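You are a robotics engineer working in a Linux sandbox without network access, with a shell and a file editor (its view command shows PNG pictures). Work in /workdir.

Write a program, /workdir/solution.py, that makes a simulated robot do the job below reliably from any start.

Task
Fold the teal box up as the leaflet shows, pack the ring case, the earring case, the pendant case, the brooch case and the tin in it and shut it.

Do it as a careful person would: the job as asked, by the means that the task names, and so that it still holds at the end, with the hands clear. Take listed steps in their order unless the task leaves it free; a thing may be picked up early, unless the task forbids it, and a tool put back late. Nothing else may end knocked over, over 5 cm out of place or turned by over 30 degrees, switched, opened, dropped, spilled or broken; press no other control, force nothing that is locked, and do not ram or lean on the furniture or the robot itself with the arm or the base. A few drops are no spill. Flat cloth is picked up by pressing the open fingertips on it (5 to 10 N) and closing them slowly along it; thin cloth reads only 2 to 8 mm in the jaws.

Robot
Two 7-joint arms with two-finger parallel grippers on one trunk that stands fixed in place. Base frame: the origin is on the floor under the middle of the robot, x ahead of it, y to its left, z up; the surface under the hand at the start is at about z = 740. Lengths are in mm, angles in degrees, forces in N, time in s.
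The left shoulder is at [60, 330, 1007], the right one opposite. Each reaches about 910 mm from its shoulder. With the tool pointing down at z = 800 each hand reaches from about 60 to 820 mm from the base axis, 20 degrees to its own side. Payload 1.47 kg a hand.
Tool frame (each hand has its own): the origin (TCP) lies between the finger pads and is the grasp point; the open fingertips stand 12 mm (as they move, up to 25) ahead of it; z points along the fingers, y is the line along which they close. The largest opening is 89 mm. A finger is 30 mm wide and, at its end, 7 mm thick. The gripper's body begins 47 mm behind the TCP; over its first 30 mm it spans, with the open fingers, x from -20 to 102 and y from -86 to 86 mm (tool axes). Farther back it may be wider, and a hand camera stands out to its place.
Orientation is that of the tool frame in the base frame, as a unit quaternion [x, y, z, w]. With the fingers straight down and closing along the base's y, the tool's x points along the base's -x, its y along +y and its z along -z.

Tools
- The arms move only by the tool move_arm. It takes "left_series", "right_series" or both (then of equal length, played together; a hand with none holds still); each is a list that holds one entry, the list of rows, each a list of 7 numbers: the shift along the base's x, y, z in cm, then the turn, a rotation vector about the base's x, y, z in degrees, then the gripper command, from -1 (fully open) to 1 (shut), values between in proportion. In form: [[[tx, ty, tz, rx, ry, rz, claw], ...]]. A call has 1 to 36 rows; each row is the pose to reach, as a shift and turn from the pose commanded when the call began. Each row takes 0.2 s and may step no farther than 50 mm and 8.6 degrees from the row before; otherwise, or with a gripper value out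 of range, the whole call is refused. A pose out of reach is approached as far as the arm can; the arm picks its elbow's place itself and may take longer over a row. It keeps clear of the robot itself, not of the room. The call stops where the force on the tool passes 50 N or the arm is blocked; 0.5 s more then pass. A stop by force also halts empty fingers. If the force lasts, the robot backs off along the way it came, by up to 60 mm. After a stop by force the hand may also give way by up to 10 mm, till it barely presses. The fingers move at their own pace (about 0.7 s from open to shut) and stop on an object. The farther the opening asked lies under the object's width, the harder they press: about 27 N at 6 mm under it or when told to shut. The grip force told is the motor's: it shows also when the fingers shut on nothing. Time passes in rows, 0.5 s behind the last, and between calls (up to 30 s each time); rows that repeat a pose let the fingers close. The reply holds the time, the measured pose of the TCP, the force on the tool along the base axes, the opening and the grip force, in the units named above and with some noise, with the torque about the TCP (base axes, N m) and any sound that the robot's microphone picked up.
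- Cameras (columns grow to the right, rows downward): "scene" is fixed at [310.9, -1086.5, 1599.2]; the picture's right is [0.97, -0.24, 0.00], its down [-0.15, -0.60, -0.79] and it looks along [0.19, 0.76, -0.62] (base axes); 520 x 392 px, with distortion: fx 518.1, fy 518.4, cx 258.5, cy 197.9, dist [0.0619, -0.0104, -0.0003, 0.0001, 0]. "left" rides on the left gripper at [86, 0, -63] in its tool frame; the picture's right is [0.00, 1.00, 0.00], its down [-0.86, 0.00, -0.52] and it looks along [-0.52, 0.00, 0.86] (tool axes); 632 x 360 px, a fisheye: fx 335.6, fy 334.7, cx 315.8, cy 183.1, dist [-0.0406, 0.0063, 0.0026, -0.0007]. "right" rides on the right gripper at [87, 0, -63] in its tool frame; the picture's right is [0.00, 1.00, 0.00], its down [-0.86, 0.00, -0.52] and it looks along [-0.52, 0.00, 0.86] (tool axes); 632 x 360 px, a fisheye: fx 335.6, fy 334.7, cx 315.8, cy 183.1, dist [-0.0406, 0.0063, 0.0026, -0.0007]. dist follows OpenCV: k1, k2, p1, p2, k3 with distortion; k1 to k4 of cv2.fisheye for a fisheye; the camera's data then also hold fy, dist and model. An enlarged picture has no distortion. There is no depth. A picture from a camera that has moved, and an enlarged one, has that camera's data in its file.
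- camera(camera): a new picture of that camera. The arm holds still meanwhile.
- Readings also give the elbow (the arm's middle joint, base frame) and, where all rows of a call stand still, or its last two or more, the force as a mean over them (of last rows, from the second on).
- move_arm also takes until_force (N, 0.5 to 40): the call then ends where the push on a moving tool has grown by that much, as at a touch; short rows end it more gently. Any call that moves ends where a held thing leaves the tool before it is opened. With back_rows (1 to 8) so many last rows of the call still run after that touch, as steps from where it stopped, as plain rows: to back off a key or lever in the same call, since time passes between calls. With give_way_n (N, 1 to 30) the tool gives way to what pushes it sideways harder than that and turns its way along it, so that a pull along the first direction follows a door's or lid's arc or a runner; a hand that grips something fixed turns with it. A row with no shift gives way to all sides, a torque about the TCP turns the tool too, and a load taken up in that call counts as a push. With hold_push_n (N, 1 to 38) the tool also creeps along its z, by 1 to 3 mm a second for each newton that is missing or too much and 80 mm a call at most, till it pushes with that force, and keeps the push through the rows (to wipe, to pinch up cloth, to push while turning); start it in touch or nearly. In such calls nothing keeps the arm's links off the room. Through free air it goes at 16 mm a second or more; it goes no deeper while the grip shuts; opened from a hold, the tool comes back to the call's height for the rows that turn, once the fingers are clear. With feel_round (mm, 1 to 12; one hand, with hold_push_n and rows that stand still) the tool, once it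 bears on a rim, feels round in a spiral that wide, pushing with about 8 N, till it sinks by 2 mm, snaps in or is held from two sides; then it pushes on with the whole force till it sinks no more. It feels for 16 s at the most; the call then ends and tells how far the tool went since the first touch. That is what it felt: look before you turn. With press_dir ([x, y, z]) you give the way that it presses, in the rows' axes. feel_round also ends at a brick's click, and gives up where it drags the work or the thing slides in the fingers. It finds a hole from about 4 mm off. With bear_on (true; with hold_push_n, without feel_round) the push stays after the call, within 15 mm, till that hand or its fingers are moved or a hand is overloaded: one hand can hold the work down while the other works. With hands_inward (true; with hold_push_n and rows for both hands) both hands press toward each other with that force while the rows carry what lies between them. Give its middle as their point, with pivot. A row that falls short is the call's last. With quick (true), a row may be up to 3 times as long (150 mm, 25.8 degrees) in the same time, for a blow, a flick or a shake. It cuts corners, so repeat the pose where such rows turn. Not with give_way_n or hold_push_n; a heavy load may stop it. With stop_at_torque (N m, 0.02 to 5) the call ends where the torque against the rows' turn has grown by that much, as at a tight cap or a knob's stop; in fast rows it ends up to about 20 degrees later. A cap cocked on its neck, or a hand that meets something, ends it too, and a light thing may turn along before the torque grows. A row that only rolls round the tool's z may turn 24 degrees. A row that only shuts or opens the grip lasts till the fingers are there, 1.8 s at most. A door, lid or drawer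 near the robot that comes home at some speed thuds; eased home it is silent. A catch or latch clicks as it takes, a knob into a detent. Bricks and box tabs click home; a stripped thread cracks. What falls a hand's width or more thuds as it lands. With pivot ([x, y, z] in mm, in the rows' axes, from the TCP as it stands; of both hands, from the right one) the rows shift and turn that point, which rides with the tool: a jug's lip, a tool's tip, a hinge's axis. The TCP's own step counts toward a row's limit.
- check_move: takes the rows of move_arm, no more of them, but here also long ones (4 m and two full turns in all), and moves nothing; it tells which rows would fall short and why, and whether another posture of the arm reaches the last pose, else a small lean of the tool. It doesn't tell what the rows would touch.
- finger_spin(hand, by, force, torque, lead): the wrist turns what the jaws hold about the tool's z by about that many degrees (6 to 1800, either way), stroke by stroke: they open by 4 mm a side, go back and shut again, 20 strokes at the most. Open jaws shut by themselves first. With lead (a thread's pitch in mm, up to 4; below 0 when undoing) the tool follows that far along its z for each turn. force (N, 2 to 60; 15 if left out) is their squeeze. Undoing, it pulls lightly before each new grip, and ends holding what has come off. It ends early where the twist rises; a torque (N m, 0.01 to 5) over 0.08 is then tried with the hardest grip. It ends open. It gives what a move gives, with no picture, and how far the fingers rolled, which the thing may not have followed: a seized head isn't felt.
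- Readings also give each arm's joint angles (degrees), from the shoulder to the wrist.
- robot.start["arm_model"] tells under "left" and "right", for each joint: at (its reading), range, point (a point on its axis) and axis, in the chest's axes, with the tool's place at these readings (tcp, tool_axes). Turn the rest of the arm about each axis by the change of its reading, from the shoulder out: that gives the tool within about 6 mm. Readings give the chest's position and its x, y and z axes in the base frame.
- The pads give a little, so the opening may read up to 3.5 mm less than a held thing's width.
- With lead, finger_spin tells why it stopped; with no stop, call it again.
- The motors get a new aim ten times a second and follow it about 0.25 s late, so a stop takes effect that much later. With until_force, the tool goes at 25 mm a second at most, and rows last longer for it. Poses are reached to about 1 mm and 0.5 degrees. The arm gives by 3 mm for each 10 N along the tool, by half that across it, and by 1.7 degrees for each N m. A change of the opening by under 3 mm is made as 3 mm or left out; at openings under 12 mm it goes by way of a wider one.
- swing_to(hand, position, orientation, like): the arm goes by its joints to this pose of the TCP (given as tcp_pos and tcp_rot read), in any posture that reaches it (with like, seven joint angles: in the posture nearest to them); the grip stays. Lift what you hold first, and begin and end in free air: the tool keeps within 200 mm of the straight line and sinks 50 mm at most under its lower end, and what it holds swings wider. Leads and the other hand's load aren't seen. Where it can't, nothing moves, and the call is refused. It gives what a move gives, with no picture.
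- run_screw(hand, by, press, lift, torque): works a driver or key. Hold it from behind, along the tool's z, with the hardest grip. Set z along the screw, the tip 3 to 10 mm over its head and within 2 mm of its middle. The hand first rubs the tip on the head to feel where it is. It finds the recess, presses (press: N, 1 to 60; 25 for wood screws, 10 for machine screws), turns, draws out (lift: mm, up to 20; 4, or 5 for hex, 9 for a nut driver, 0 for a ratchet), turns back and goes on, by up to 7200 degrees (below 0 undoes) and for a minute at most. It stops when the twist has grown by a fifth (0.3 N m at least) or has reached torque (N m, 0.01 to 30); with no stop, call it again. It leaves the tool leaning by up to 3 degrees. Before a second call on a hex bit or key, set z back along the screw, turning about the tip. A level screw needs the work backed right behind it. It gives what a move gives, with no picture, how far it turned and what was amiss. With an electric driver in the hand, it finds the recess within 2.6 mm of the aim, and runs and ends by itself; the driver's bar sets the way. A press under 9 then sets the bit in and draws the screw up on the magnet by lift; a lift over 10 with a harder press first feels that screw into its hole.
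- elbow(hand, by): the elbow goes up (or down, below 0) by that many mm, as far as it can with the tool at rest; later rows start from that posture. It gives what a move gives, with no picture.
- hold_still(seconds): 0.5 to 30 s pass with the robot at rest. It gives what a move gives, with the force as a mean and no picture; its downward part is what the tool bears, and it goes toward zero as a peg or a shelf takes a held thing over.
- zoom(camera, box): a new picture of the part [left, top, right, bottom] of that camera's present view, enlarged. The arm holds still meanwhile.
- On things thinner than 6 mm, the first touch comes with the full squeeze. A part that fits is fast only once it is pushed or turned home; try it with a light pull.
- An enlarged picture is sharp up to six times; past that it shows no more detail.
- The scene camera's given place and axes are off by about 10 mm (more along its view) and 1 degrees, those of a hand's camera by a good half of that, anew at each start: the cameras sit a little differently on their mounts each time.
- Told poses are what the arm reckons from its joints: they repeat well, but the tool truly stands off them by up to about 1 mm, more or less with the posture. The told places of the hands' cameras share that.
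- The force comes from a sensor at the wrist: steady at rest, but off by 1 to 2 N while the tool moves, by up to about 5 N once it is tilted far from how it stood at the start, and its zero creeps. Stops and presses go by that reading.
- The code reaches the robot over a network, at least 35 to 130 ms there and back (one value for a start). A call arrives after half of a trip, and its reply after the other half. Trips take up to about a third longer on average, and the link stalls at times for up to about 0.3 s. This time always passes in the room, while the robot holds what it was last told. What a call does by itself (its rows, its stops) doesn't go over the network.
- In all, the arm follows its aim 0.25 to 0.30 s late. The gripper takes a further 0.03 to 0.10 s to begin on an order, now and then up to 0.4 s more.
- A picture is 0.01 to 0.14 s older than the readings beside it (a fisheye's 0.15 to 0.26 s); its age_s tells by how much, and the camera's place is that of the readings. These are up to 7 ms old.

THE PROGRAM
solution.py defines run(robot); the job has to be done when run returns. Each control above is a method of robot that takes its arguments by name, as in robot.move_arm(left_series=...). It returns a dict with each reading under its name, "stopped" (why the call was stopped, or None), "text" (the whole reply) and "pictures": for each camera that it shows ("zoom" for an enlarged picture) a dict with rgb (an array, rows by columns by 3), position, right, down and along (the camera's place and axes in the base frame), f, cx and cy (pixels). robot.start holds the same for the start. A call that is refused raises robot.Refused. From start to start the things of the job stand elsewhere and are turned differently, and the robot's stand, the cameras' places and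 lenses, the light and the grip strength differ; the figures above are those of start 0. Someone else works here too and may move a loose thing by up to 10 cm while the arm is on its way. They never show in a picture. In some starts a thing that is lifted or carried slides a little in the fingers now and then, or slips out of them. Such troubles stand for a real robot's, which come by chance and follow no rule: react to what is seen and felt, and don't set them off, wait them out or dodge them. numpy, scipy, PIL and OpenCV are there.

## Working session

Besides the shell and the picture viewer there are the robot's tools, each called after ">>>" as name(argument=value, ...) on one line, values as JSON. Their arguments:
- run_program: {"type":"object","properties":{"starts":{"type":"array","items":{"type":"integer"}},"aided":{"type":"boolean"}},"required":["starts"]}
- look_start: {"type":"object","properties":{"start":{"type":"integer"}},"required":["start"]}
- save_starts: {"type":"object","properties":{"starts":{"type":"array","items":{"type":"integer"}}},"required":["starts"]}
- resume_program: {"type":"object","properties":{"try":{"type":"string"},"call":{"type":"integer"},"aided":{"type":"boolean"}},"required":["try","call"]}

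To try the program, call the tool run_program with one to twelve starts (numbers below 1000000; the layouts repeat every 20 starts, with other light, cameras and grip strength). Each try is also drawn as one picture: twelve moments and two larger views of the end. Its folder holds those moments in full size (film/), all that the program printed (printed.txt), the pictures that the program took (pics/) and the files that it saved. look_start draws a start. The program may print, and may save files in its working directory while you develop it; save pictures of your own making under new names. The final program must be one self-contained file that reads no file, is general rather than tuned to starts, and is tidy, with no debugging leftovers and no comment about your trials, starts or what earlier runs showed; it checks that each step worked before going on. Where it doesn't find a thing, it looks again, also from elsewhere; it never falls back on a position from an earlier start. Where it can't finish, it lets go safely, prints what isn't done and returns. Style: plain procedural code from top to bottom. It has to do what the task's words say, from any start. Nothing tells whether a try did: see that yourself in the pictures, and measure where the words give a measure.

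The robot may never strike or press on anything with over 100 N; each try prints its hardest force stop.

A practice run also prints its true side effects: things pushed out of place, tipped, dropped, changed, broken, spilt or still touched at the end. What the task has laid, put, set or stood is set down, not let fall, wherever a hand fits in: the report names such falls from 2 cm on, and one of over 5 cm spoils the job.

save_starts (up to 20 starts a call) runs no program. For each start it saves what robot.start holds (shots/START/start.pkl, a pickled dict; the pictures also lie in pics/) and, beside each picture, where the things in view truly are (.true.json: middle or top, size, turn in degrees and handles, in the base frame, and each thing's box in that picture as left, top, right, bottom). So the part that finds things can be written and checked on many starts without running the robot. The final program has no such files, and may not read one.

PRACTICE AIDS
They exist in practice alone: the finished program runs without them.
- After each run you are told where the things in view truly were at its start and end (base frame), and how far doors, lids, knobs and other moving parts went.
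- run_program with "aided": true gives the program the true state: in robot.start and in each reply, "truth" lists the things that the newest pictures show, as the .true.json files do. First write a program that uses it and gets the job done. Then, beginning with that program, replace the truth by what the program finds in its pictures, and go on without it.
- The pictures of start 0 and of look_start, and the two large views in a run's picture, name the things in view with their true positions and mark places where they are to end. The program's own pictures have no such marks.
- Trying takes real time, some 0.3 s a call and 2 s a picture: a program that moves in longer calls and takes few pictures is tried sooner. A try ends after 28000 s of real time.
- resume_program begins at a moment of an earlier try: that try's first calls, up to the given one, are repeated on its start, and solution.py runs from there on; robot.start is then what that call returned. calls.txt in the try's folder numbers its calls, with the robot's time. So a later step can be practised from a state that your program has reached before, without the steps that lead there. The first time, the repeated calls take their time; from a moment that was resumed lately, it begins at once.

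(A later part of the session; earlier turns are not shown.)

```bash
cd /workdir && cat src/d_hands.py src/e_fold.py
```

```text
# ---------------------------------------------------------------- hands at the box
# An attitude is the way that the fingers point and the side that the camera is on, both in the box frame.

U, V = vec(1, 0, 0), vec(0, 1, 0)
GIVE = vec(0.6, 0.6, 0.35)      # how far the arm gives for each newton
HOVER = 115                     # height of the fingertips that clears the walls


def leaning(u, v, camera):
    return vec(u, v, -1), camera


def at(point, attitude, gap=0):
    """The waypoint that puts the fingertips at this point of the box frame."""
    axes = frame(along(attitude[0]), along(attitude[1]))
    return to_base(point) - finger_length(gap) * axes[:, 2], axes, gap


def tip(hand):
    position, axes = measured(hand)
    return to_box(position + finger_length(opening(hand)) * axes[:, 2])


def force(hand):
    return (raw_force(hand) - S["zero"][hand]) @ box_axes(S["box"][2])


def nudge(hand, by, **options):
    return shift(hand, along(by), **options)


def wrist_roll(hand, position, axes):
    """How far the camera is turned from the line from the shoulder to the wrist."""
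    return wrap(bearing(axes[:, 0]) - bearing((position - 200 * axes[:, 2] - shoulder(hand)).T))


def travel(hand, waypoint):
    """Go up, across and down to a place in free air."""
    (p0, R0, _), (p1, R1, gap) = S["aim"][hand], waypoint
    top = TABLE + HOVER + 55
    if p0[2] < top - 15:
        move(hand, (vec(*p0[:2], top), R0, None), step=35)
    if np.linalg.norm((p1 - p0)[:2]) > 25 or abs(R1 - R0).max() > 0.25:
        swing(hand, vec(*p1[:2], max(p1[2], top)), R1)
    move(hand, waypoint, step=35)
    tare(hand)


def lower(hand, waypoint, limit=7):
    """Go down where nothing should be in the way."""
    if not move(hand, waypoint, step=5, until_force=limit):
        raise Failed("the fingers met something on their way down")
    tare(hand)


def bear(hand, wanted, tries=4):
    """Push until the card pushes back with this force."""
    for _ in range(tries):
        missing = wanted - force(hand)
        if abs(missing).max() < 3:
            return
        nudge(hand, -missing * GIVE - 2 * UP * (force(hand)[2] < 1))


def let_go(hand):
    """Take the load off, and lift the fingertips clear of the walls."""
    position, axes = measured(hand)
    S["load"].pop(hand, None)
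    move(hand, (position + 2 * UP, axes, None), (None, None, None), (None, None, None),
         (position + max(HOVER - tip(hand)[2], 10) * UP, axes, None))
    tare(hand)


def hold(hand, spot, attitude, preload=(0, 0), load=33):
    """Press the card to the table at this spot, braced the way that the other hand will push."""
    for _ in range(3):
        travel(hand, at((*spot, HOVER), attitude))
        locate()
        low = CARD + abs(S["aim"][hand][1][2, :2]) @ (15, 7)
        move(hand, at((*spot, HOVER), attitude), at((*spot, 80), attitude))
        if move(hand, at((*spot, low + 2), attitude), step=5, until_force=7):
            tare(hand)
            for share, tries in ((0.15, 2), (0.45, 1), (0.75, 1), (1, 3)):
                bear(hand, share * vec(*preload, load), tries)
            locate()
            if np.linalg.norm(tip(hand)[:2] - spot) < 14 and force(hand)[2] > 0.7 * load:
                S["load"][hand] = vec(*preload, load)
                return
        let_go(hand)
    raise Failed("the box could not be held down")


def steady(hand, spot, attitude, preload=(0, 0), load=33):
    """Have this hand, and no other, hold the box down there."""
    if hand in S["load"] and np.linalg.norm(tip(hand)[:2] - spot) < 14 and force(hand)[2] > 0.6 * load:
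        return
    for holder in list(S["load"]):
        let_go(holder)
    stand_back(other(hand))
    hold(hand, spot, attitude, preload, load)


def strain(hand, position, axes):
    """By how much a pose lies outside what the arm does well."""
    distance = stretch(hand, position + 25 * axes[:, 2], axes[:, 2])
    across = -SIDE[hand] * position[..., 1] - 0.6 * position[..., 0]
    return np.maximum(REACH[0] - distance, 0) + np.maximum(distance - REACH[1], 0) + 2 * np.maximum(across, 0)


def room_round(cells):
    """For each cell of the table its distance from the marked ones, below zero inside them."""
    return CELL * (distance_to(cells) - distance_to(~cells))


def short_of(room, points, wanted):
    return np.maximum(wanted - on_map(room, points), 0)


def best_place(work):
    """The nearest pose that the box can slide to and where the work (hand, point, attitude, room) can be done."""
    room, inside = room_round(S["clutter"] | item_cells(S["items"], 2)), room_round(~S["table"])
    outline = np.vstack([RIMS[name][::3] @ R.T + shift_ for name, (R, shift_) in panel_frames(S["angles"]).items()])
    span = np.arange(-180, 181, 10.0)
    shifts = vec(*[(x, y, 0) for x in span for y in span])
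    best = (np.inf,)
    for spin in range(-45, 46, 3):
        pose = S["box"] + (0, 0, spin)
        cost = np.linalg.norm(shifts, axis=1) / 20 + abs(spin) / 8
        cost += 8 * (cost > 0) + max(abs(pose[2]) - 20, 0) + 2 * short_of(inside, to_base((0, 0, 0), pose) + shifts, 120)
        for part in (0.25, 0.5, 0.75, 1):
            passing = to_base(outline, S["box"] + (0, 0, part * spin)) + part * shifts[:, None]
            cost += short_of(room, passing, 10).max(axis=1)
        for role, point, attitude, radius in work:
            points = to_base(point, pose) + shifts
            axes = frame(*[box_axes(pose[2]) @ direction for direction in attitude])
            cost += strain(S[role], points - 25 * axes[:, 2], axes) + short_of(room, points, radius)
        best = min(best, (cost.min(), *(pose + shifts[cost.argmin()])))
    return vec(*best[1:])


def slide_box(work, front_spot):
    """Slide the box to where the work can be done, under fingertips that stand far enough apart to turn it."""
    for _ in range(3):
        goal = best_place(work)
        if np.allclose(goal, S["box"]):
            return
        hold(S["back"], (15, -312), leaning(0, 0, U), load=20)
        hold(S["front"], front_spot, leaning(0, 0, U), load=20)
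        start, change = to_base((0, 0, 0)), goal - S["box"]
        steps = [(part * vec(*change[:2], 0), turn(part * change[2] * UP)) for part in np.linspace(0, 1.04, 9)[1:]]
        move_hands({hand: [(start + by + spin @ (position - start), spin @ axes, None) for by, spin in steps]
                    for hand, (position, axes, _) in S["aim"].items()}, step=8)
        S["box"] = goal
        for hand in SIDE:
            let_go(hand)
        clear_hands()
        locate()


def stand_back(hand):
    """Take the hand to its own end of the box, from where its camera sees all of it."""
    way = V if hand == S["front"] else -V
    waypoint = at(S["stand"][hand] * way + 150 * UP, leaning(0, 0, way + 0.4 * U))
    if np.linalg.norm(waypoint[0] - S["aim"][hand][0]) > 20:
        travel(hand, waypoint)


def clear_hands():
    """Take each hand that does not hold the box down out of the way."""
    for hand in SIDE:
        if hand not in S["load"]:
            stand_back(hand)



# ---------------------------------------------------------------- folding

PALM_PRESS = leaning(-0.85, 0, -U)
FRONT_WORK = [("front", (171, 35, 0), leaning(0.07, 0, V), 22), ("back", (-171, -35, 0), leaning(-0.07, 0, -V), 22),
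              *[(role, (su * 160, sv * 125, 14), leaning(0.1 * su, -0.3 * sv, sv * V), 22)
                for su in (1, -1) for role, sv in (("front", 1), ("back", -1))],
              ("front", (-40, 215, 0), leaning(0, 0.07, -U), 22), ("front", (-40, 80, 17), PALM_PRESS, 0),
              ("back", (85, -45, 10), leaning(0.1, 0.2, -V), 0)]
LID_WORK = [("back", (30, -355, 0), leaning(0, -0.07, U), 25), ("back", (30, -400, 0), leaning(0, 1, U), 62),
            ("back", (159, -232, 0), leaning(0.07, 0, -V), 22), ("back", (-159, -232, 0), leaning(-0.07, 0, -V), 22),
            ("front", (55, -215, 0), leaning(0, -0.3, U), 0), ("front", (-55, -215, 0), leaning(0.3, 0, V), 0),
            ("back", (58, 25, 20), leaning(0, 0, U), 0), ("front", (38, -38, 20), leaning(0, 0, V), 0),
            ("front", (0, 88, 32), leaning(0, -1.2, U), 0)]


def ray(out, angle):
    """The direction of a panel that points along out when flat, at this fold angle."""
    return cs(angle)[0] * out + cs(angle)[1] * UP


def half_width(out, attitude):
    """How far the shut fingertips reach from their middle, this way."""
    return 15 if abs(out @ attitude[1]) > 0.5 else 7


def seat(hand, edge, out, attitude, push):
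    """Stand the fingertips on the table by a panel's free edge, and press on the edge."""
    spot = edge + (half_width(out, attitude) + 5) * out
    move(hand, at((*spot[:2], 12), attitude))
    lower(hand, at((*spot[:2], 3), attitude))
    for _ in range(5):
        nudge(hand, -1.2 * UP)
        if force(hand)[2] > 1.5:
            break
    for _ in range(12):
        felt = force(hand)
        if felt @ out > push - 1.5:
            return True
        nudge(hand, -out * np.clip(0.6 * (push - felt @ out), 1, 4) + max(0.25 * (felt[2] - 2), 0) * UP)
    return False


def carry(hand, out, length, first, last, push):
    """Take the edge that the fingertips press on round its crease. Returns whether they still bear on it."""
    start, felt = S["aim"][hand][0], force(hand)
    path = []
    for angle in np.linspace(first, last, 7)[1:]:
        wanted = push * ray(out, angle) - 4 * min(1, (angle - first) / 15) * ray(out, angle + 90)
        path.append((start + along(length * (ray(out, angle) - ray(out, first)) - GIVE * (wanted - felt)), None, None))
    move(hand, *path)
    log('  carry', last, force(hand) @ ray(out, last), -force(hand) @ ray(out, last + 90), tip(hand))
    return np.linalg.norm(force(hand)) > 1.5


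def break_crease(hand, hinge, out, length, attitude):
    """Lift a flat panel by its edge till its crease yields, so that the edge stays off the table."""
    for _ in range(3):
        lifted = seat(hand, hinge + length * out, out, attitude, 15) and carry(hand, out, length, 0, 38, 15)
        position = measured(hand)[0]
        move(hand, (position + along(3 * out), None, None), (position + along(24 * out), None, None), step=7)
        if lifted:
            return
    raise Failed("a panel could not be lifted off the table")


def reach_edge(hand, edge, out, attitude):
    spot = edge + (half_width(out, attitude) + 5) * out
    travel(hand, at(spot + HOVER * UP, attitude))
    lower(hand, at(spot + 20 * UP, attitude))


def lift_panel(hand, name, hinge, out, length, attitude):
    """Raise a panel to 60 degrees."""
    reach_edge(hand, hinge + length * out, out, attitude)
    if S["angles"][name] < 8:
        break_crease(hand, hinge, out, length, attitude)
    if not (seat(hand, hinge + length * out, out, attitude, 6) and carry(hand, out, length, 14, 60, 6)):
        raise Failed("the fingers lost the " + name)


def bend(hand, name, hinge, out, length, attitude, last, limit):
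    """Raise a panel and push it over to the last angle, or till it takes that force; then let it spring back."""
    half = half_width(out, attitude)

    def behind(angle):
        point = (length if angle < 90 else length - 9) * ray(out, angle) + 1.5 * ray(out, angle - 90)
        return at(hinge + point + half * out - 9 * (angle < 90) * UP, attitude)

    if S["angles"][name] < 35:
        lift_panel(hand, name, hinge, out, length, attitude)
    else:
        reach_edge(hand, hinge + length * out, out, attitude)
    move(hand, *[behind(angle) for angle in np.linspace(68, last - 4, 12)])
    for angle in range(last, last + 22, 3):
        move(hand, behind(angle))
        offset = tip(hand) - hinge - half * out
        log('  over', angle, bearing((offset @ out, offset[2])) % 360 - 2, force(hand))
        if bearing((offset @ out, offset[2])) % 360 - 2 > last - 1.5 or np.linalg.norm(force(hand)) > limit:
            break
    clear = behind(100)[0] + along(24 * out + 8 * UP)
    move(hand, *[behind(back) for back in np.linspace(angle, 100, 8)], (clear, None, None), (clear + 60 * UP, None, None), step=8)


def fold(name, least, work, *arguments):
    """Work on a panel till the cameras show that it stands at this angle at least."""
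    for _ in range(4):
        try:
            work(*arguments)
        except Failed as trouble:
            print(f"{name}: {trouble}")
            for hand in SIDE:
                let_go(hand)
        clear_hands()
        locate([{name: angle} for angle in (0, *range(13, 115, 6))])
        if S["angles"][name] >= least:
            return
    raise Failed(f"the {name} would not stay folded")


def fold_side(end):
    su = ENDS[end]
    hand = S["front" if end == "far" else "back"]
    steady(other(hand), (-20 * su, -55 * su), leaning(0, 0.3 * su, -su * V), (-7 * su, 0))
    bend(hand, end + " side", vec(101.5 * su, 35 * su, 1.5), su * U, 58, leaning(0.07 * su, 0, su * V), 147, 15)
    S["angles"][end + " side"] = 84


def fold_ear(end, wall):
    """Sweep an ear round its crease, well into the box, and let it spring back across the wall's place."""
    hand, su, sv = S[wall], ENDS[end], 1 if wall == "front" else -1
    attitude = leaning(0.1 * su, -0.3 * sv, sv * V)
    if wall == "front":
        steady(S["back"], (0, -40), leaning(0, 0.3, -V), (0, -8))
    else:
        steady(S["front"], (20, 55), leaning(0, -0.3, V), (7, 0))

    def path(*points):
        return [at((su * u, sv * v, 14), attitude) for u, v in points]

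    travel(hand, at((su * 163, sv * 124, HOVER), attitude))
    lower(hand, *path((163, 124)))
    move(hand, *path((138, 135), (108, 140), (95, 138), (84, 132), (74, 123), (66, 111), (62, 93), (66, 70), (72, 52)), step=8)
    log('  ear', force(hand))
    back_out = [(64, 78), (60, 108), (56, 128)]
    if wall == "front":
        back_out += [(140, 128), (140, 40), (128, 40), (119, 40), (119, 40), (125, 40), (131, 40), (140, 40)]
    move(hand, *path(*back_out), at((su * back_out[-1][0], sv * back_out[-1][1], HOVER), attitude))
    S["angles"][f"{end} {wall} ear"] = 78


def fold_front():
    """Raise the front wall, roll the inner wall over the ears, and press its tabs into the floor's slots."""
    front, u, attitude = S["front"], -40, leaning(0, 0, -U)
    steady(S["back"], (0, -40), leaning(0, 0.3, -V), (0, -8))
    lift_panel(front, "inner wall", vec(u, 145, 1.5), V, 58.5, leaning(0, 0.07, -U))
    move(front, *[at((u, v, z), attitude) for v, z in (
        (182, 51), (164, 70), (142, 89), (117, 99), (90, 102), (65, 99), (53, 96), (44, 91))], step=8)
    log('front up', force(front)); peek()
    for inner, outer, z in ((40, 98, 80), (39, 98, 68), (40, 98, 57), (43, 96, 49), (46, 90, 41), (51, 87, 34),
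                            (57, 86, 28), (64, 85, 22), (70, 85, 15), (73, 85, 8)):
        for _ in range(2):
            if move(front, at((u, (inner + outer) / 2, z), attitude, outer - inner), step=6):
                break
        log('roll', inner, z, tip(front), opening(front), force(front)); peek()
    for _ in range(8):
        nudge(front, (0.6 * force(front)[0], 0, -1.5))
        log('sink', tip(front), opening(front), force(front))
        if tip(front)[2] < 5:
            break


def lock_front():
    """Astride the double wall, tilt the hand and press on the wall's top with the palm, while the inner
    finger keeps the tabs over their slots. The hand stays there and holds the box down."""
    front = S["front"]
    move(front, at((-40, 78, 16), leaning(-0.2, 0, -U), 15), at((-40, 78, 30), PALM_PRESS, 15), step=5)
    S["heard"] = ""
    for lean in (10, 13, 16):
        for load in (6, 18, 28, 38):
            if S["heard"].count("click") < 2:
                bear(front, vec(0, -lean, load))
                log('press', tip(front), opening(front), force(front)); peek()
    if "click" not in S["heard"]:
        raise Failed("the inner wall's tabs did not click into the floor")
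    for load in (32, 42, 30):
        S["load"][front] = vec(0, 0, load)
        bear(front, S["load"][front])
        log('home', tip(front), opening(front), force(front)); peek()
    S["angles"].update({name: 90 for name in PANELS if "side" in name or "front" in name or name in ("wall top", "inner wall")})


def tuck_ear(hand, end):
    """Press a back ear against its side, so that it springs back no farther than the back wall's place."""
    su = ENDS[end]
    attitude = leaning(0.1 * su, 0.2, -V)

    def path(*points):
        return [at((su * u, -v, 10), attitude) for u, v in points]

    travel(hand, at((su * 60, -120, HOVER), attitude))
    lower(hand, *path((60, 120)))
    move(hand, *path((60, 93), (64, 70), (72, 52), (78, 46)), step=8)
    for u in range(81, 94, 3):
        move(hand, *path((u, 45)))
        log('  tuck', tip(hand), force(hand))
        if -su * force(hand)[0] > 5:
            break
    move(hand, *path((70, 52), (60, 70), (55, 98)), at((su * 55, -98, HOVER), attitude), step=12)
    S["angles"][end + " back ear"] = 98


def pinch_flap(hand):
    """Bend a lip on the flap, slip a finger under it and pinch it."""
    hinge, attitude = vec(30, FLAP_HINGE, 1.5), leaning(0, -0.07, U)
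    reach_edge(hand, hinge - 50 * V, -V, attitude)
    if S["angles"]["flap"] < 8:
        break_crease(hand, hinge, -V, 50, attitude)

    def lower_finger(depth, z, gap):
        return at(hinge + (0, depth - 48.5, z - 1.5) + gap / 2 * unit(V + UP), leaning(0, 1, U), gap)

    move(hand, (S["aim"][hand][0] + 30 * UP, None, None), lower_finger(-10, 45, 30))
    move(hand, lower_finger(-10, 7, 30), step=5, until_force=6)
    tare(hand)
    move(hand, lower_finger(24, 7, 30), *[lower_finger(24, 11, gap) for gap in (24, 18, 12, 6)],
         lower_finger(24, 13, 0), *[(None, None, None)] * 2, step=10)
    for _ in range(2):
        nudge(hand, force(hand) * GIVE + 0.5 * UP)
    log('pinched', tip(hand), opening(hand), force(hand)); peek()
    S["angles"]["flap"] = 44
    if not 1.5 < opening(hand) < 7:
        raise Failed("the flap was not caught")


def pull_up(hand):
    """Raise the back wall by the flap, with the lid drawn taut, and lay it back again."""
    position, axes, _ = S["aim"][hand]
    crease = vec(tip(hand)[0], FLAP_HINGE, 1.5)
    hinge, grip = vec(crease[0], -81.5, 1.5), axes.T @ (position - to_base(crease))
    radius, path = hinge[1] - FLAP_HINGE + 2, [(position, axes, None)]
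    for angle in (6, 14, 24, 36, 50, 64, 76, 84, 90, 95):
        axes = at(crease, leaning(0, np.tan(np.radians(45 - min(angle, 84) / 2)), U))[1]
        path.append((to_base(hinge + radius * ray(-V, angle)) + axes @ grip, axes, None))
        move(hand, path[-1], step=20)
        log('  pull', angle, radius, -force(hand) @ ray(-V, angle), -force(hand) @ ray(-V, angle + 90), opening(hand))
        if opening(hand) < 1.5:
            raise Failed("the flap slipped out of the fingers")
        radius += np.clip(0.5 * (5 + force(hand) @ ray(-V, angle)), -2, 2)
    peek()
    move(hand, *path[-2::-1], step=20)


def raise_back():
    front, back = S["front"], S["back"]
    steady(front, (0, -200), leaning(0, -0.3, U), (0, 7))
    pinch_flap(back)
    let_go(front)
    hold(front, (-40, 0), leaning(0, -0.15, U), load=28)
    pull_up(back)
    let_go(front)
    hold(front, (-55, -215), leaning(0.3, 0, V), (-7, 0))
    position = measured(back)[0] + along(4 * unit(V + UP))
    move(back, (position, None, 12), *[(None, None, None)] * 3, (position + along(40 * unit(UP - V)), None, None))
    S["angles"]["flap"] = 23
    stand_back(back)


def fold_wing(end):
    su = ENDS[end]
    steady(S["front"], (-55 * su, -215), leaning(0.3, 0, V) if end == "far" else leaning(0, -0.3, U), (-7 * su, 0))
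    bend(S["back"], end + " wing", vec(97 * su, -232, 1.5), su * U, 50, leaning(0.07 * su, 0, -V), 164, 8)
    S["angles"][end + " wing"] = 94


def fold_flap():
    steady(S["front"], (0, -160), leaning(0, -0.3, U), (0, 3))
    bend(S["back"], "flap", vec(0, FLAP_HINGE, 1.5), -V, 50, leaning(0, -0.07, -V), 116, 12)
    S["angles"]["flap"] = 66
```

```bash
cd /workdir && cat src/f_pack.py src/g_run.py; cat dev/hook.py; cat dev/B
```

```text
# ---------------------------------------------------------------- packing
# A grasp is the hand, its axes, the width between the jaws and the fingertips' place from the thing's foot.

SLOTS = {"ring case": (-63, 26, 1), "earring case": (0, 28, 1), "pendant case": (39, -39, 0),
         "brooch case": (-48, -38, 0), "tin": (63, 26, 1)}      # u, v, and which of these the jaws close along
FREE_FLOOR = vec((-89, -76), (89, 58))
BITE = 13                   # how far below a thing's top the fingertips reach


def rectangle(x0, x1, y0, y1, z):
    return rim([(x0, y0), (x1, y0), (x1, y1), (x0, y1)], 7) * (1, 1, 0) + (0, 0, z)


def hand_points(gap):
    """Points on the hand's outside, in its own axes from between the fingertips."""
    half = np.vstack([rectangle(-15, 15, gap / 2, gap / 2 + out, -back)
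                      for out, back in ((7, 0), (14, 10), (14, 26), (14, 43), (28, 52), (41, 60))]
                     + [rectangle(-37, 37, 0, 55, -64), rectangle(75, 112, 0, 25, -62), rectangle(-45, 45, 0, 45, -150)])
    return np.vstack([half, half * (1, -1, 1)])


def clearance(points, name):
    """For each set of points, how far it keeps from the box's walls, the clutter and all things but this one."""
    blocks = [(*S["items"][item], S["sizes"][item], ground_under(S["items"][item])) for item in S["items"].keys() - {name}]
    for panel, (R, shift_) in panel_frames(S["angles"]).items():
        corners = RIMS[panel] @ R.T + shift_
        low, high = corners.min(axis=0) - CARD / 2, corners.max(axis=0) + CARD / 2
        if high[2] > 10:
            blocks.append((*to_base((low + high) / 2)[:2], S["box"][2], (*(high - low)[:2], high[2]), TABLE))
    room = on_map(room_round(S["clutter"]), points, 99) + np.maximum(points[..., 2] - TABLE - 30, 0) / 2
    for x, y, yaw, size, floor in blocks:
        offset = (points[..., 0] - x + 1j * (points[..., 1] - y)) / complex(*cs(yaw))
        room = np.minimum(room, np.maximum.reduce([abs(offset.real) - size[0] / 2, abs(offset.imag) - size[1] / 2,
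                                                   points[..., 2] - floor - size[2]]))
    return room.min(axis=-1)


def grasp_cost(name, feet, grasp):
    """How hard it is to have this grasp with the thing's foot at each of these points."""
    hand, axes, width, offset = grasp
    room = clearance((feet + offset)[:, None] + hand_points(width + 16) @ axes.T, name)
    position = feet + offset - 25 * axes[:, 2]
    return (30 * np.maximum(3 - room, 0) + 2 * np.maximum(10 - room, 0) + abs(wrist_roll(hand, position, axes)) / 40
            + 3 * np.maximum(strain(hand, position, axes), strain(hand, position + 130 * UP, axes)))


def foot(name):
    return vec(*S["items"][name][:2], ground_under(S["items"][name]))


def fits_slot(name, grasp):
    return grasp[1][2, 2] < -0.999 and grasp[2] == S["sizes"][name][SLOTS[name][2]]


def hand_for(name):
    return "left" if S["items"][name][1] > 0 else "right"


def choose_grasp(name):
    """The best way to take a thing, if possible one that also sets it into the box, and its cost."""
    hand, yaw, size = hand_for(name), S["items"][name][2], S["sizes"][name]
    options = []
    for spin in range(0, 360, 30 if name == "tin" else 90):
        for lean in (0, 14, 28, 42):
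            camera, slant = heading(yaw + spin), cs(lean)[1]
            axes = frame(slant * camera - cs(lean)[0] * UP, camera)
            grasp = hand, axes, size[spin % 180 == 0], 6 * slant * camera + max(size[2] - BITE, 5 + 15 * slant) * UP
            cost = grasp_cost(name, foot(name)[None], grasp)[0] + lean / 3 + 25 * (not fits_slot(name, grasp))
            options.append((cost + 3 * abs(axes - S["aim"][hand][1]).max(), grasp))
    cost, grasp = min(options, key=lambda option: option[0])
    log('  grasp', name, hand, 'cost', cost, 'fingers', grasp[1][:, 2] * 100, 'camera', bearing(grasp[1][:, 0]), grasp[2])
    return cost, grasp


def grasp_pose(place, grasp, above, gap):
    _, axes, width, offset = grasp
    return place + offset + above * UP - finger_length(width) * axes[:, 2], axes, gap


def holding(grasp):
    return abs(opening(grasp[0]) - grasp[2] + 1) < 5


def search_item(name):
    """Look for a thing all over the table; it may have fallen on its side."""
    for height in (1080, 1020):
        if find_items(survey(height), [name], 1.2, tumbled=True):
            return
    raise Failed(f"the {name} was not found")


def pick(name):
    """Take a thing off the table. Returns the grasp, or None if it is not in the fingers."""
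    for _ in range(5):
        hand, axes, width, _ = grasp = choose_grasp(name)[1]
        stand_back(other(hand))
        travel(hand, grasp_pose(foot(name), grasp, 80, width + 16))
        before = foot(name)
        views = [look(hand)]
        if not find_items(views, [name], 0.55, reach=150):
            return None
        S["clutter"] &= grow(table_map(views, "wood") == 0, 1)
        grasp = choose_grasp(name)[1]
        if grasp[0] == hand and np.linalg.norm(foot(name) - before) < 15 and abs(grasp[1] - axes).max() < 0.22:
            break
    else:
        return None
    move(hand, grasp_pose(foot(name), grasp, 45, width + 16))
    tare(hand)
    if move(hand, grasp_pose(foot(name), grasp, 0, None), step=5, until_force=6):
        set_gap(hand, width - 8)
        log('  gripped', opening(hand), force(hand))
        if holding(grasp) and shift(hand, 30 * UP) and holding(grasp):
            S["carried"] = name, grasp
            return grasp
        move(hand, grasp_pose(foot(name), grasp, 1, None), step=5, until_force=6)
        set_gap(hand, width + 16)
    shift(hand, 90 * UP)
    return None


def carry_over(place, grasp):
    """Carry the thing steadily to above that place, just high enough to clear the walls."""
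    hand = grasp[0]
    (p0, R0, _), (p1, R1, _) = S["aim"][hand], grasp_pose(place, grasp, 78, None)
    spin = wrist_roll(hand, p1, R1) - wrist_roll(hand, p0, R0)
    spin += wrap(bearing(R1[:, 0]) - bearing(R0[:, 0]) - spin)
    middle = (p0 + p1) / 2 - (abs(p1[0] - p0[0]) / 4, 0, 0)
    move(hand, (vec(*p0[:2], p1[2]), None, None), (vec(*middle[:2], p1[2]), turn(spin / 2 * UP) @ R0, None), (p1, R1, None), step=22)


def set_down(name, place, grasp):
    """Set the thing down there. Returns False if it slipped out, or met something on its way down."""
    hand, axes, width, _ = grasp
    if holding(grasp):
        carry_over(place, grasp)
    if holding(grasp):
        tare(hand)
        move(hand, grasp_pose(place, grasp, -1.5, None), step=5, until_force=6)
    off, kept = measured(hand)[0] - grasp_pose(place, grasp, 0, None)[0], holding(grasp)
    log('  set', name, tip(hand), off, opening(hand), force(hand))
    if kept and off[2] > 14:
        shift(hand, (78 - off[2]) * UP)
        return False
    S["items"][name] = vec(*(place + off)[:2], bearing(axes[:, 0 if width == S["sizes"][name][1] else 1]))
    set_gap(hand, width + 5)
    del S["carried"]
    shift(hand, max(125 - off[2], 30) * UP)
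    return kept


def free_spot(name, grasp):
    """A place on the table near the thing, with room all round and easy to reach."""
    hand, spots = grasp[0], CELLS[::3, ::3].reshape(-1, 3)
    room = room_round(S["clutter"] | ~S["table"] | footprint() | item_cells(S["items"].keys() - {name}))
    cost = (np.linalg.norm(spots - foot(name), axis=1) / 25 + short_of(room, spots, 90)
            + short_of(room_round(S["clutter"]), spots, 135)
            + np.maximum(abs(stretch(hand, spots, -UP) - 470) - 130, 0) + np.maximum(-SIDE[hand] * spots[:, 1], 0))
    best = np.argsort(cost)[:150]
    return spots[best[np.argmin(cost[best] + grasp_cost(name, spots[best], grasp))]]


def free_slot(name, grasp):
    """The place nearest to the thing's slot where it and the fingers fit into the box, and the grasp turned for it."""
    (hand, _, width, offset), size = grasp, S["sizes"][name]
    depth = size[0] + size[1] - width
    points = np.vstack([hand_points(width + 5), *[rectangle(-k * depth / 2, k * depth / 2, -k * width / 2, k * width / 2, offset[2])
                                                  for k in (0.4, 1)]])
    options = []
    for closing, (camera, half) in enumerate(((V, (width / 2, depth / 2)), (U, (depth / 2, width / 2)))):
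        spots = np.mgrid[-150:151:3, -120:121:3].reshape(2, -1).T + SLOTS[name][:2]
        spots = spots[np.all((spots - half >= FREE_FLOOR[0]) & (spots + half <= FREE_FLOOR[1]), axis=1)]
        places = to_base(np.c_[spots, np.full(len(spots), CARD)])
        for way in (camera, -camera):
            axes = frame(-UP, along(way))
            room = clearance((places + offset)[:, None] + points @ axes.T, name)
            cost = (np.linalg.norm(spots - SLOTS[name][:2], axis=1) + 12 * np.maximum(4 - room, 0) + 40 * (closing != SLOTS[name][2])
                    + strain(hand, places + offset, axes) + abs(wrist_roll(hand, places, axes)) / 30)
            options.append((cost.min(), room[cost.argmin()], places[cost.argmin()], (hand, axes, width, offset)))
    _, room, place, grasp = min(options, key=lambda option: option[0])
    log('  slot', name, to_box(place), 'room', room)
    if room < -1:
        raise Failed(f"there is no room for the {name} in the box")
    return place, grasp


def overhang(name):
    """How far a thing reaches beyond the part of the floor that the lid's flap and wings leave free."""
    points = item_outline(name, S["sizes"][name])[0] * complex(*cs(S["items"][name][2]))
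    placed = to_box(foot(name) + np.c_[points.real, points.imag, 0 * points.real])[:, :2]
    return max((FREE_FLOOR[0] - placed).max(), (placed - FREE_FLOOR[1]).max())


def near(pose, other_pose):
    return np.linalg.norm((pose - other_pose)[:2]) < 12 and abs(wrap(4 * (pose[2] - other_pose[2]))) < 4 * 15


def put_aside():
    """Set what is in the fingers down on the table."""
    name, grasp = S["carried"]
    set_down(name, free_spot(name, grasp), grasp)


def drag(name):
    """With the fingertips on its top, slide a thing away from the box's walls."""
    hand, top = hand_for(name), to_box(foot(name)) + S["sizes"][name][2] * UP
    attitude = leaning(0, 0, U)
    stand_back(other(hand))
    travel(hand, at((*top[:2], HOVER), attitude))
    if not move(hand, at(top - 6 * UP, attitude), step=5, until_force=5):
        bear(hand, 7 * UP, 2)
        nudge(hand, 28 * unit((*(vec(*SLOTS[name][:2]) / 2 - top[:2]), 0)), step=5)
    let_go(hand)


def set_in_box(name, grasp):
    """Set the carried thing into its slot. Returns whether that went well."""
    for attempt in range(3):
        carry_over(*free_slot(name, grasp))
        find_items(locate(), S["packed"] if attempt else [], 0.7, reach=40)
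        place, grasp = free_slot(name, grasp)
        if set_down(name, place, grasp):
            return True
        if "carried" not in S:
            break
    return False


def pack(name):
    """Put a thing into its slot. One that lies awkwardly is first moved to a free spot; one that has
    fallen into the box is put right if the fingers get round it or if it is in the lid's way."""
    if name not in S["items"]:
        search_item(name)
    for _ in range(8):
        hemmed_in = overhang(name) < 30 and choose_grasp(name)[0] > 110
        if hemmed_in and overhang(name) < 5:
            return
        grasp = drag(name) if hemmed_in else pick(name)
        placed = grasp and fits_slot(name, grasp) and set_in_box(name, grasp)
        if "carried" in S:
            put_aside()
        pose = S["items"][name]
        if not find_items([look(hand) for hand in SIDE], [name], 0.55, reach=150):
            search_item(name)
        if placed and near(S["items"][name], pose):
            S["items"][name] = pose
            return
    raise Failed(f"the {name} could not be put into the box")


# ---------------------------------------------------------------- shutting

BRACE = leaning(0, -1.2, U)
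BACK_CREASE, LID_CREASE = vec(0, -81.5, 1.5), vec(0, -81.5, 59.6)


def behind_lid(crease, radius, angle, lean):
    """The back hand's fingers against the lid's outer face, this far from a crease."""
    point = crease + radius * ray(-V, angle) + 1.5 * ray(-V, angle - 90) + 15 * ray(-V, -lean)
    return at(point, leaning(0, np.tan(np.radians(lean)), -V))


def lift_lid():
    """Lift the lid and the back wall off the table, by the corner where the flap stands up."""
    hand, attitude, length = S["back"], leaning(0, -0.07, -V), BACK_CREASE[1] - FLAP_HINGE + 1.5
    reach_edge(hand, BACK_CREASE - (length + 30) * V, -V, attitude)
    if not seat(hand, BACK_CREASE - (length + 2) * V, -V, attitude, 4):
        raise Failed("the fingers did not find the lid's edge")
    start = S["aim"][hand][0] + along(length * V)
    for angle, inward in ((8, 0), (18, 0), (30, 2), (45, 6)):
        move(hand, (start + along((length - inward) * ray(-V, angle) + angle / 18 * ray(-V, angle + 90)), None, None), step=20)
        log('  lift', angle, force(hand)); peek()


def shut_lid():
    """Sweep the lid over, tuck its flap in behind the front wall, and press it home."""
    front, back = S["front"], S["back"]

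    def on_flap(v, z):
        return at((0, v + 4.5, z - 5.4), BRACE)

    travel(front, at((0, 110, 130), BRACE))
    lower(front, at((0, 105, 32), BRACE))
    move(front, at((0, 88.5, 32), BRACE))
    if S["angles"]["back wall"] < 25:
        lift_lid()
    else:
        travel(back, behind_lid(BACK_CREASE, 230, 35, 0))
    move(back, behind_lid(BACK_CREASE, 195, 60, 15), behind_lid(BACK_CREASE, 187, 78, 30), *[behind_lid(LID_CREASE, *step) for step in (
        (128, 90, 35), (125, 105, 35), (110, 120, 30), (85, 135, 20), (62, 148, 8), (55, 155, 0))], step=10)
    log('  over', force(back)); peek()
    move(front, on_flap(115, 40), on_flap(115, 130), on_flap(96, 130), on_flap(77, 108), on_flap(69, 100), on_flap(60, 95), step=10)
    log('  flap', force(front), force(back)); peek()
    for angle, v, z in ((159, 61, 86), (162, 62, 81), (165, 64, 78)):
        move_hands({back: [behind_lid(LID_CREASE, 55, angle, 0)], front: [on_flap(v, z)]})
        log('  tuck', force(front), force(back)); peek()
    move(front, on_flap(90, 95), on_flap(90, 120))
    for angle in (170, 175, 179):
        move(back, behind_lid(LID_CREASE, 55, angle, 0))
        log('  down', force(back)); peek()
        if force(back)[2] > 9:
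            raise Failed("the lid caught on something")
    move(front, at((0, 62, 100), leaning(0, -0.6, U)))
    tare(front)
    move(front, at((0, 62, 68), leaning(0, -0.6, U)), step=5, until_force=8)
    let_go(back)
    for load in (6, 16):
        bear(front, load * UP)
    log('  pressed', tip(front), force(front)); peek()
    if not 56 < tip(front)[2] < 67:
        raise Failed("the lid did not come down on the walls")


def shut():
    S["stand"] = {hand: 150 for hand in SIDE}
    for _ in range(3):
        try:
            shut_lid()
            pressed = True
        except Failed as trouble:
            print(f"lid: {trouble}")
            pressed = False
        for hand in (S["front"], S["back"]):
            let_go(hand)
            shift(hand, along((V if hand == S["front"] else -V) * 40) + 40 * UP)
        clear_hands()
        S["angles"].update({"back wall": 88, "lid": 92, "flap": 90})
        locate([{"back wall": wall, "lid": lid} for wall in (0, 40, 55, 70, 88) for lid in (0, 20, 40, 55, 70, 80)])
        if pressed and S["angles"]["back wall"] + S["angles"]["lid"] > 174:
            return
    raise Failed("the lid would not stay shut")

# ---------------------------------------------------------------- the job

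def survey(height):
    """Look over the table from four places with each hand."""
    move_hands({hand: [(vec(*measured(hand)[0][:2], max(measured(hand)[0][2], 1000)), None, 0)] for hand in SIDE}, step=40)
    for hand, side in SIDE.items():
        swing(hand, vec(400, 330 * side, height + 20), frame(-UP, (0, -side, 0)))
    views = []
    for hand, side in SIDE.items():
        views.append(look(hand))
        for x, y, camera in ((330, 130, (-1, -0.3)), (540, 130, (1, 0)), (480, 260, (0, 1))):
            swing(hand, vec(x, y * side, height), frame(-UP, (camera[0], camera[1] * side, 0)))
            move(hand, (None, None, None))
            views.append(look(hand))
    return views


def find_things():
    for height in (1080, 1140, 1020):
        views = survey(height)
        if find_blank(views):
            break
    else:
        raise Failed("the teal box was not found")
    S["front"], S["back"] = list(SIDE)[::S["mirror"]]
    map_table(views)
    clear_hands()
    locate()


def fold_sides():
    slide_box(FRONT_WORK, (0, 175))
    for end in ENDS:
        fold(end + " side", 70, fold_side, end)


def fold_ears():
    for wall in ("back", "front"):
        for end in ENDS:
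            fold(f"{end} {wall} ear", 60, fold_ear, end, wall)


def fold_front_wall():
    front, back = S["front"], S["back"]
    fold_front()
    lock_front()
    let_go(back)
    for end in ENDS:
        tuck_ear(back, end)
    stand_back(back)
    move(front, (measured(front)[0] + 2 * UP, None, 25), (None, None, None), (None, None, None))
    let_go(front)
    stand_back(front)
    locate()


def fold_back_wall():
    slide_box(LID_WORK, (0, 15))
    S["stand"][S["back"]] = 370
    raise_back()


def fold_lid():
    for end in ENDS:
        fold(end + " wing", 88, fold_wing, end)
    fold("flap", 52, fold_flap)
    let_go(S["front"])


def pack_things():
    S["stand"][S["front"]] = 280
    clear_hands()
    for name in SLOTS:
        pack(name)
        S["packed"].append(name)
    clear_hands()


def give_up():
    """Set down what is carried, and take both hands off the box."""
    for hand in SIDE:
        try:
            if "carried" in S and S["carried"][1][0] == hand:
                put_aside()
            elif opening(hand) > 1:
                set_gap(hand, opening(hand) + 12)
            if "box" in S:
                let_go(hand)
        except Failed as trouble:
            print(f"{hand} hand: {trouble}")


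def run(robot):
    S.update(robot=robot, reply=robot.start, zero={}, load={}, heard="", items={}, sizes=dict(SIZES), packed=[],
             mount={hand: np.zeros(6) for hand in SIDE}, stand={hand: 150 for hand in SIDE},
             angles={name: 0.0 for name in list(PANELS)[1:]})
    S["aim"] = {hand: (*measured(hand), opening(hand)) for hand in SIDE}
    steps = [("finding the box", find_things), ("the sides", fold_sides), ("the ears", fold_ears),
             ("the front wall", fold_front_wall), ("the back wall", fold_back_wall), ("the wings and the flap", fold_lid),
             ("packing", pack_things), ("shutting", shut)]
    for index, (_, step) in enumerate(steps):
        try:
            step()
        except Failed as trouble:
            give_up()
            print(f"Stopped: {trouble}. Not done: {', '.join(title for title, _ in steps[index:])}.")
            return
    print("The box is folded, packed and shut.")


# ======== dev harness
import pickle as _pk, copy as _cp, traceback as _tb, os as _os
np.set_printoptions(suppress=True,linewidth=200,precision=1)
def log(*a):
    with open('log.txt','a') as f: f.write(' '.join(f'{x:.1f}' if isinstance(x,float) else str(x) for x in a)+'\n')
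_command=command; _N=[0]; _T={}; TRUST=True
def command(name,**kw):
    aim=dict(S['aim']); r=_command(name,**kw); _N[0]+=1
    rec=dict(n=_N[0],name=name,kw=kw,aim=aim,reply=r,state=_cp.deepcopy({k:v for k,v in S.items() if k in('box','angles','mount','mirror','front','back','items','zero','sizes')}))
    if name not in('camera','zoom'): rec['reply']={k:v for k,v in r.items() if k!='pictures'}
    else: _T.update({t['name']:t for t in r.get('truth') or []})
    with open('rec.pkl','ab') as f: _pk.dump(rec,f)
    if r.get('stopped') or 'heard' in r['text'] or 'out of reach' in r['text']: log('   call',_N[0],'t',r['time'],(r.get('stopped') or '')[:60],[l[:150] for l in r['text'].split('\n') if 'heard' in l or 'out of reach' in l])
    return r
def tname(n,mirror):
    n=n.replace('far','left' if mirror>0 else 'right').replace('near','right' if mirror>0 else 'left').replace('wing','lid wing')
    return 'teal box '+('lid flap' if n=='flap' else n)
def true_state(T,mirror):
    ang={n:T[tname(n,mirror)]['now'] for n in list(PANELS)[1:] if tname(n,mirror) in T}
    b=T.get('teal box')
    if not b: return None,ang
    A=[(0,0)];Bp=[b['centre'][:2]]
    for n,p in {'front wall':(0,81.5),'back wall':(0,-81.5),'far side':(101.5,0),'near side':(-101.5,0),'lid':(0,-139.6),'flap':(0,-292.7)}.items():
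        t=T.get(tname(n,mirror))
        if t and (n not in('lid','flap') or abs(ang.get('back wall',9))+abs(ang.get('lid',9))<4): A.append((p[0],p[1]*mirror));Bp.append(t['pivot'][:2])
    if len(A)<3: return vec(*b['centre'][:2],wrap(2*b['yaw'])/2),ang
    A=np.array(A)@[1,1j];Bp=np.array(Bp)@[1,1j]; r=np.sum((Bp-Bp.mean())*np.conj(A-A.mean())); r/=abs(r); o=Bp.mean()-r*A.mean()
    return vec(o.real,o.imag,np.degrees(np.angle(r))),ang
def _ab(n): return ''.join(w[0] for w in n.split())+('w' if n=='near wing' or n=='far wing' else '')
def peek(tag='',cams=('scene',)):
    if not AIDED: return
    _T.clear()
    for c in cams: command('camera',camera=c)
    p,a=true_state(_T,S['mirror'])
    log('      T',tag,' '.join(f'{_ab(n)}={v:.0f}' for n,v in a.items() if abs(v)>.9),(to_box(vec(*p[:2],TABLE))[:2],round(p[2]-S['box'][2],1),_T['teal box']['tilt']) if p is not None else '')
_locate=locate
def locate(*a,**k):
    _T.clear(); old=dict(S['angles']); v=_locate(*a,**k)
    if AIDED:
        p,ang=true_state(_T,S['mirror'])
        log('  LOC',_N[0],S['box'],'err',S['box']-p if p is not None else None,' '.join(f"{_ab(n)}={t:.0f}/{S['angles'][n]:.0f}" for n,t in ang.items() if abs(t)>.9 or S['angles'][n]))
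        if not TRUST:
            if p is not None: S['box']=p
            S['angles']={**old,**{n:(t if abs(t)>3 else 0.0) for n,t in ang.items()}}
    return v
def mark(tag):
    log('MARK',tag,'call',_N[0],'t',S['reply']['time'],*[np.round(S['reply'][h+'_joint angles']).astype(int).tolist() for h in SIDE])
    with open(f'state{_N[0]}.pkl','wb') as f: _pk.dump({k:v for k,v in S.items() if k not in('robot','reply')},f)
def _marked(f):
    def g(*a,**k):
        mark(f.__name__+' '+' '.join(x for x in a if isinstance(x,str))); return f(*a,**k)
    return g
for _n in 'fold_sides fold_ears fold_front_wall lock_front fold_back_wall slide_box fold_side fold_ear tuck_ear pinch_flap pull_up raise_back fold_wing fold_flap pack_things pack shut fold_lid give_up'.split():
    if _n in globals(): globals()[_n]=_marked(globals()[_n])
_find_items=find_items
def find_items(views,names,*a,**k):
    f=_find_items(views,names,*a,**k)
    for n in f:
        if AIDED and n in _T: log('      err',n,S['items'][n][:2]-_T[n]['centre'][:2],round(wrap(4*(S['items'][n][2]-_T[n]['yaw']))/4,1),'z',_T[n]['centre'][2],'tilt',_T[n].get('tilt'),'box',to_box(vec(*_T[n]['centre']))[:2])
    return f
def print(*a):
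    import builtins; builtins.print(*a); log('PRINT',*a)
_run=run
def run(robot):
    global AIDED
    AIDED='truth' in robot.start
    try:
        if 'RESUME' in globals():
            S.update(_pk.loads(RESUME)); S.update(robot=robot,reply=robot.start if 'left_tcp_pos' in robot.start else None); _N[0]=RESUME_N
            if S['reply'] is None: command('hold_still',seconds=.5)
            resumed()
        else: _run(robot)
    except Exception: log(_tb.format_exc()[-700:])
    mark('end')
#!/bin/bash
# dev/B [run call 'python body of resumed()']
cd /workdir; cat src/*.py dev/hook.py > solution.py
[ -n "$TRUST" ] && echo "TRUST=True" >> solution.py
if [ -n "$1" ]; then python3 - "$@" <<'P' >> solution.py
import sys,glob,zlib,base64
d=sorted(glob.glob(f'/workdir/runs/{sys.argv[1]}*'))[0]
print(f"import zlib,base64\nRESUME=zlib.decompress(base64.b64decode({base64.b64encode(zlib.compress(open(f'{d}/state{sys.argv[2]}.pkl','rb').read()))!r}))\nRESUME_N={sys.argv[2]}\ndef resumed():\n    front,back=S['front'],S['back']")
for l in sys.argv[3].split('\n'): print('    '+l)
P
fi
python3 dev/undef.py
```

```bash
cd /workdir && ls runs | tail -12; cat dev/L; cat dev/calls.py; dev/L 056_start21 | tail -90 | cut -c1-200 | head -60
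```

```text
048_start1
049_start1
050_start1
051_start1
052_start1
053_start1
053_start4
054_start1
054_start4
055_start4
056_start21
056_start32
#!/bin/bash
# dev/L run[_startN] [cols]
for d in $(ls -d /workdir/runs/${1} /workdir/runs/${1}_start* 2>/dev/null); do echo "=== $(basename $d)"; cut -c1-${2:-200} $d/log.txt; done
import sys; sys.path.insert(0,'/workdir/dev')
exec(open('/workdir/dev/tv.py').read())
np.set_printoptions(precision=1)
R=load(sys.argv[1]); a,b=int(sys.argv[2]),int(sys.argv[3]); hands=sys.argv[4:] or ['left','right']
for r in R:
    y=r['reply']
    if a<=r['n']<=b and 'left_tcp_pos' in y:
        S.update(r['state'],reply=y)
        print(r['n'],r['name'][:5],y['time'],''.join(k[0] for k in r['kw'] if 'series' in k) or r['kw'].get('hand','')[:1],*[f"{h[0]} {tip(h)} F{force(h) if h in S['zero'] else ''} g{y[h+'_finger_gap']} {y[h+'_grasp_force']}"+(f" q{np.round(y[h+'_joint angles']).astype(int)}" if len(hands)==1 else '') for h in hands],(y['stopped'] or '')[:70])
  gripped 41.2 [-0.1 -0.2  0.4]
  slot earring case [-0. 28.  3.] room 6.7
    share 0.9
  LOC 593 [406.  195.7  -7.6] err [1.2 3.1 0.1] fw=90/90 wt=88/90 iw=91/90 f=66/65 fs=89/90 ffe=90/90 fbe=96/97 ns=89/90 nbe=98/93
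  slot earring case [-0. 28.  3.] room 6.7
   call 595 t 948.7 stopped in row 18 (left hand): the force on the tool changed []
  set earring case [-0.2 27.9 16.4] [-0.2 -0.2  0.5] 41.2 [-1.7  0.5  4.4]
    item earring case 1.0 [408.  224.6  -7.6] (55, 42, 26)
      err earring case [-1.   1.6] 0.4 z 756.0 tilt 0 box [-0.6 27.4]
MARK pack pendant case call 599 t 953.4 [-2, -16, 18, 144, 6, 52, 5] [20, -23, 7, 148, 3, 54, 101]
  grasp pendant case left cost 1.9 fingers [   0.   -0. -100.] camera -18.3 70
    item pendant case 0.9 [382.  560.6  70.2] (70, 46, 26)
      err pendant case [-2.   0.6] 0.2 z 753.0 tilt 0 box [-70.1 358.2]
  grasp pendant case left cost 1.5 fingers [   0.   -0. -100.] camera -19.8 70
  gripped 68.8 [-0.4 -0.3  1.7]
  slot pendant case [ 39. -39.   3.] room 7.2
    share 0.8
  LOC 609 [406.3 195.7  -7.7] err [1.2 3.3 0. ] fw=90/90 wt=88/90 iw=91/90 f=66/65 fs=89/90 ffe=90/90 fbe=96/96 nbe=98/93
  slot pendant case [ 39. -39.   3.] room 7.2
   call 611 t 979.5 stopped in row 17 (left hand): the force on the tool changed []
  set pendant case [ 39.3 -39.2  16.3] [ 0.3 -0.3  0.7] 68.8 [0.1 0.3 1.1]
    item pendant case 1.0 [439.4 150.8  -6.5] (70, 46, 26)
      err pendant case [0.4 0.8] 1.5 z 756.0 tilt 0 box [ 38.5 -40.9]
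MARK pack brooch case call 615 t 984.2 [4, -5, 21, 134, 2, 51, -74] [20, -23, 7, 148, 3, 54, 101]
  grasp brooch case right cost 2.9 fingers [   0.   -0. -100.] camera -49.9 50
    item brooch case 0.9 [ 518.8 -177.4   40.1] (50, 50, 28)
      err brooch case [0.8 1.6] 0.1 z 754.0 tilt 0 box [ 160.8 -356.4]
  grasp brooch case right cost 1.7 fingers [   0.   -0. -100.] camera -49.9 50
  gripped 49.2 [-0.1  0.1  0.2]
  slot brooch case [-48. -38.   3.] room 9.2
    share 0.7
  LOC 627 [406.4 191.8  -7.7] err [ 1.4 -0.7  0.1] fw=90/90 wt=88/90 iw=91/90 f=66/65 fs=89/90 fbe=96/96 fww=92/93 ns=89/90 nbe=98/93 nww=94/93
  slot brooch case [-48. -38.   3.] room 9.2
   call 629 t 1015.3 stopped in row 18 (right hand): the force on the tool change []
  set brooch case [-48.1 -37.2  18.4] [0.  0.8 0.5] 49.2 [-0.1 -0.9  2.8]
    item brooch case 1.1 [354.  162.   -7.7] (50, 50, 28)
      err brooch case [0. 0.] 0.3 z 757.0 tilt 0 box [-47.9 -36.6]
MARK pack tin call 633 t 1020.0 [-23, -8, 3, 135, 0, 53, 40] [35, 25, 28, 97, -14, 61, -14]
  grasp tin right cost 1.9 fingers [   0.    0. -100.] camera 83.9 47
    item tin 0.8 [ 336.8 -277.2  -36.1] (47, 47, 24)
      err tin [ 0.8 -0.2] 34.9 z 752.0 tilt 0 box [  -6.6 -474. ]
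  grasp tin right cost 1.8 fingers [   0.    0. -100.] camera 83.9 47
  gripped 46.4 [-0.2 -0.2  0. ]
  slot tin [63. 29.  3.] room 4.3
   call 641 t 1039.4 stopped in row 25 (right hand): the held thing left the tool []
    share 0.8
  LOC 643 [404.7 195.2  -7.7] err [-0.3  2.6  0.1] fw=90/90 wt=88/90 iw=91/90 f=66/63 fs=89/90 ffe=90/90 fbe=97/96 fww=92/91 ns=89/90 nbe=98/95 nww=94/94
  slot tin [63. 29.  3.] room 4.3
  set tin [ 45.4 -48.7  91.4] [-27.8 -74.7  78.4] 39.5 [-0.3 -0.3 -0.1]
    item tin 0 None (47, 47, 24)
    item tin 1.6 [ 469.8 -657.4   -7.7] (47, 47, 24)
      err tin [ 131.8 -760.4] -21.7 z 755.0 tilt 180 box [ -53.7 -100.3]
  grasp tin right cost 260.9 fingers [  -0.   -0. -100.] camera -97.7 47
    item tin 0.2 [ 480.8 -686.6   -7.7] (47, 47, 24)
    item tin 0.2 [ 481.4 -686.6   -7.7] (47, 47, 24)
    item tin 1.6 [ 468.6 -657.4   -7.7] (47, 47, 24)
      err tin [ 130.6 -760.4] -21.7 z 755.0 tilt 180 box [ -53.7 -100.3]
  grasp tin right cost 262.8 fingers [  -0.   -0. -100.] camera -97.7 47
    item tin 0.2 [ 480.8 -686.6   -7.7] (47, 47, 24)
    item tin 0.2 [ 479.4 -686.6   -7.7] (47, 47, 24)
```

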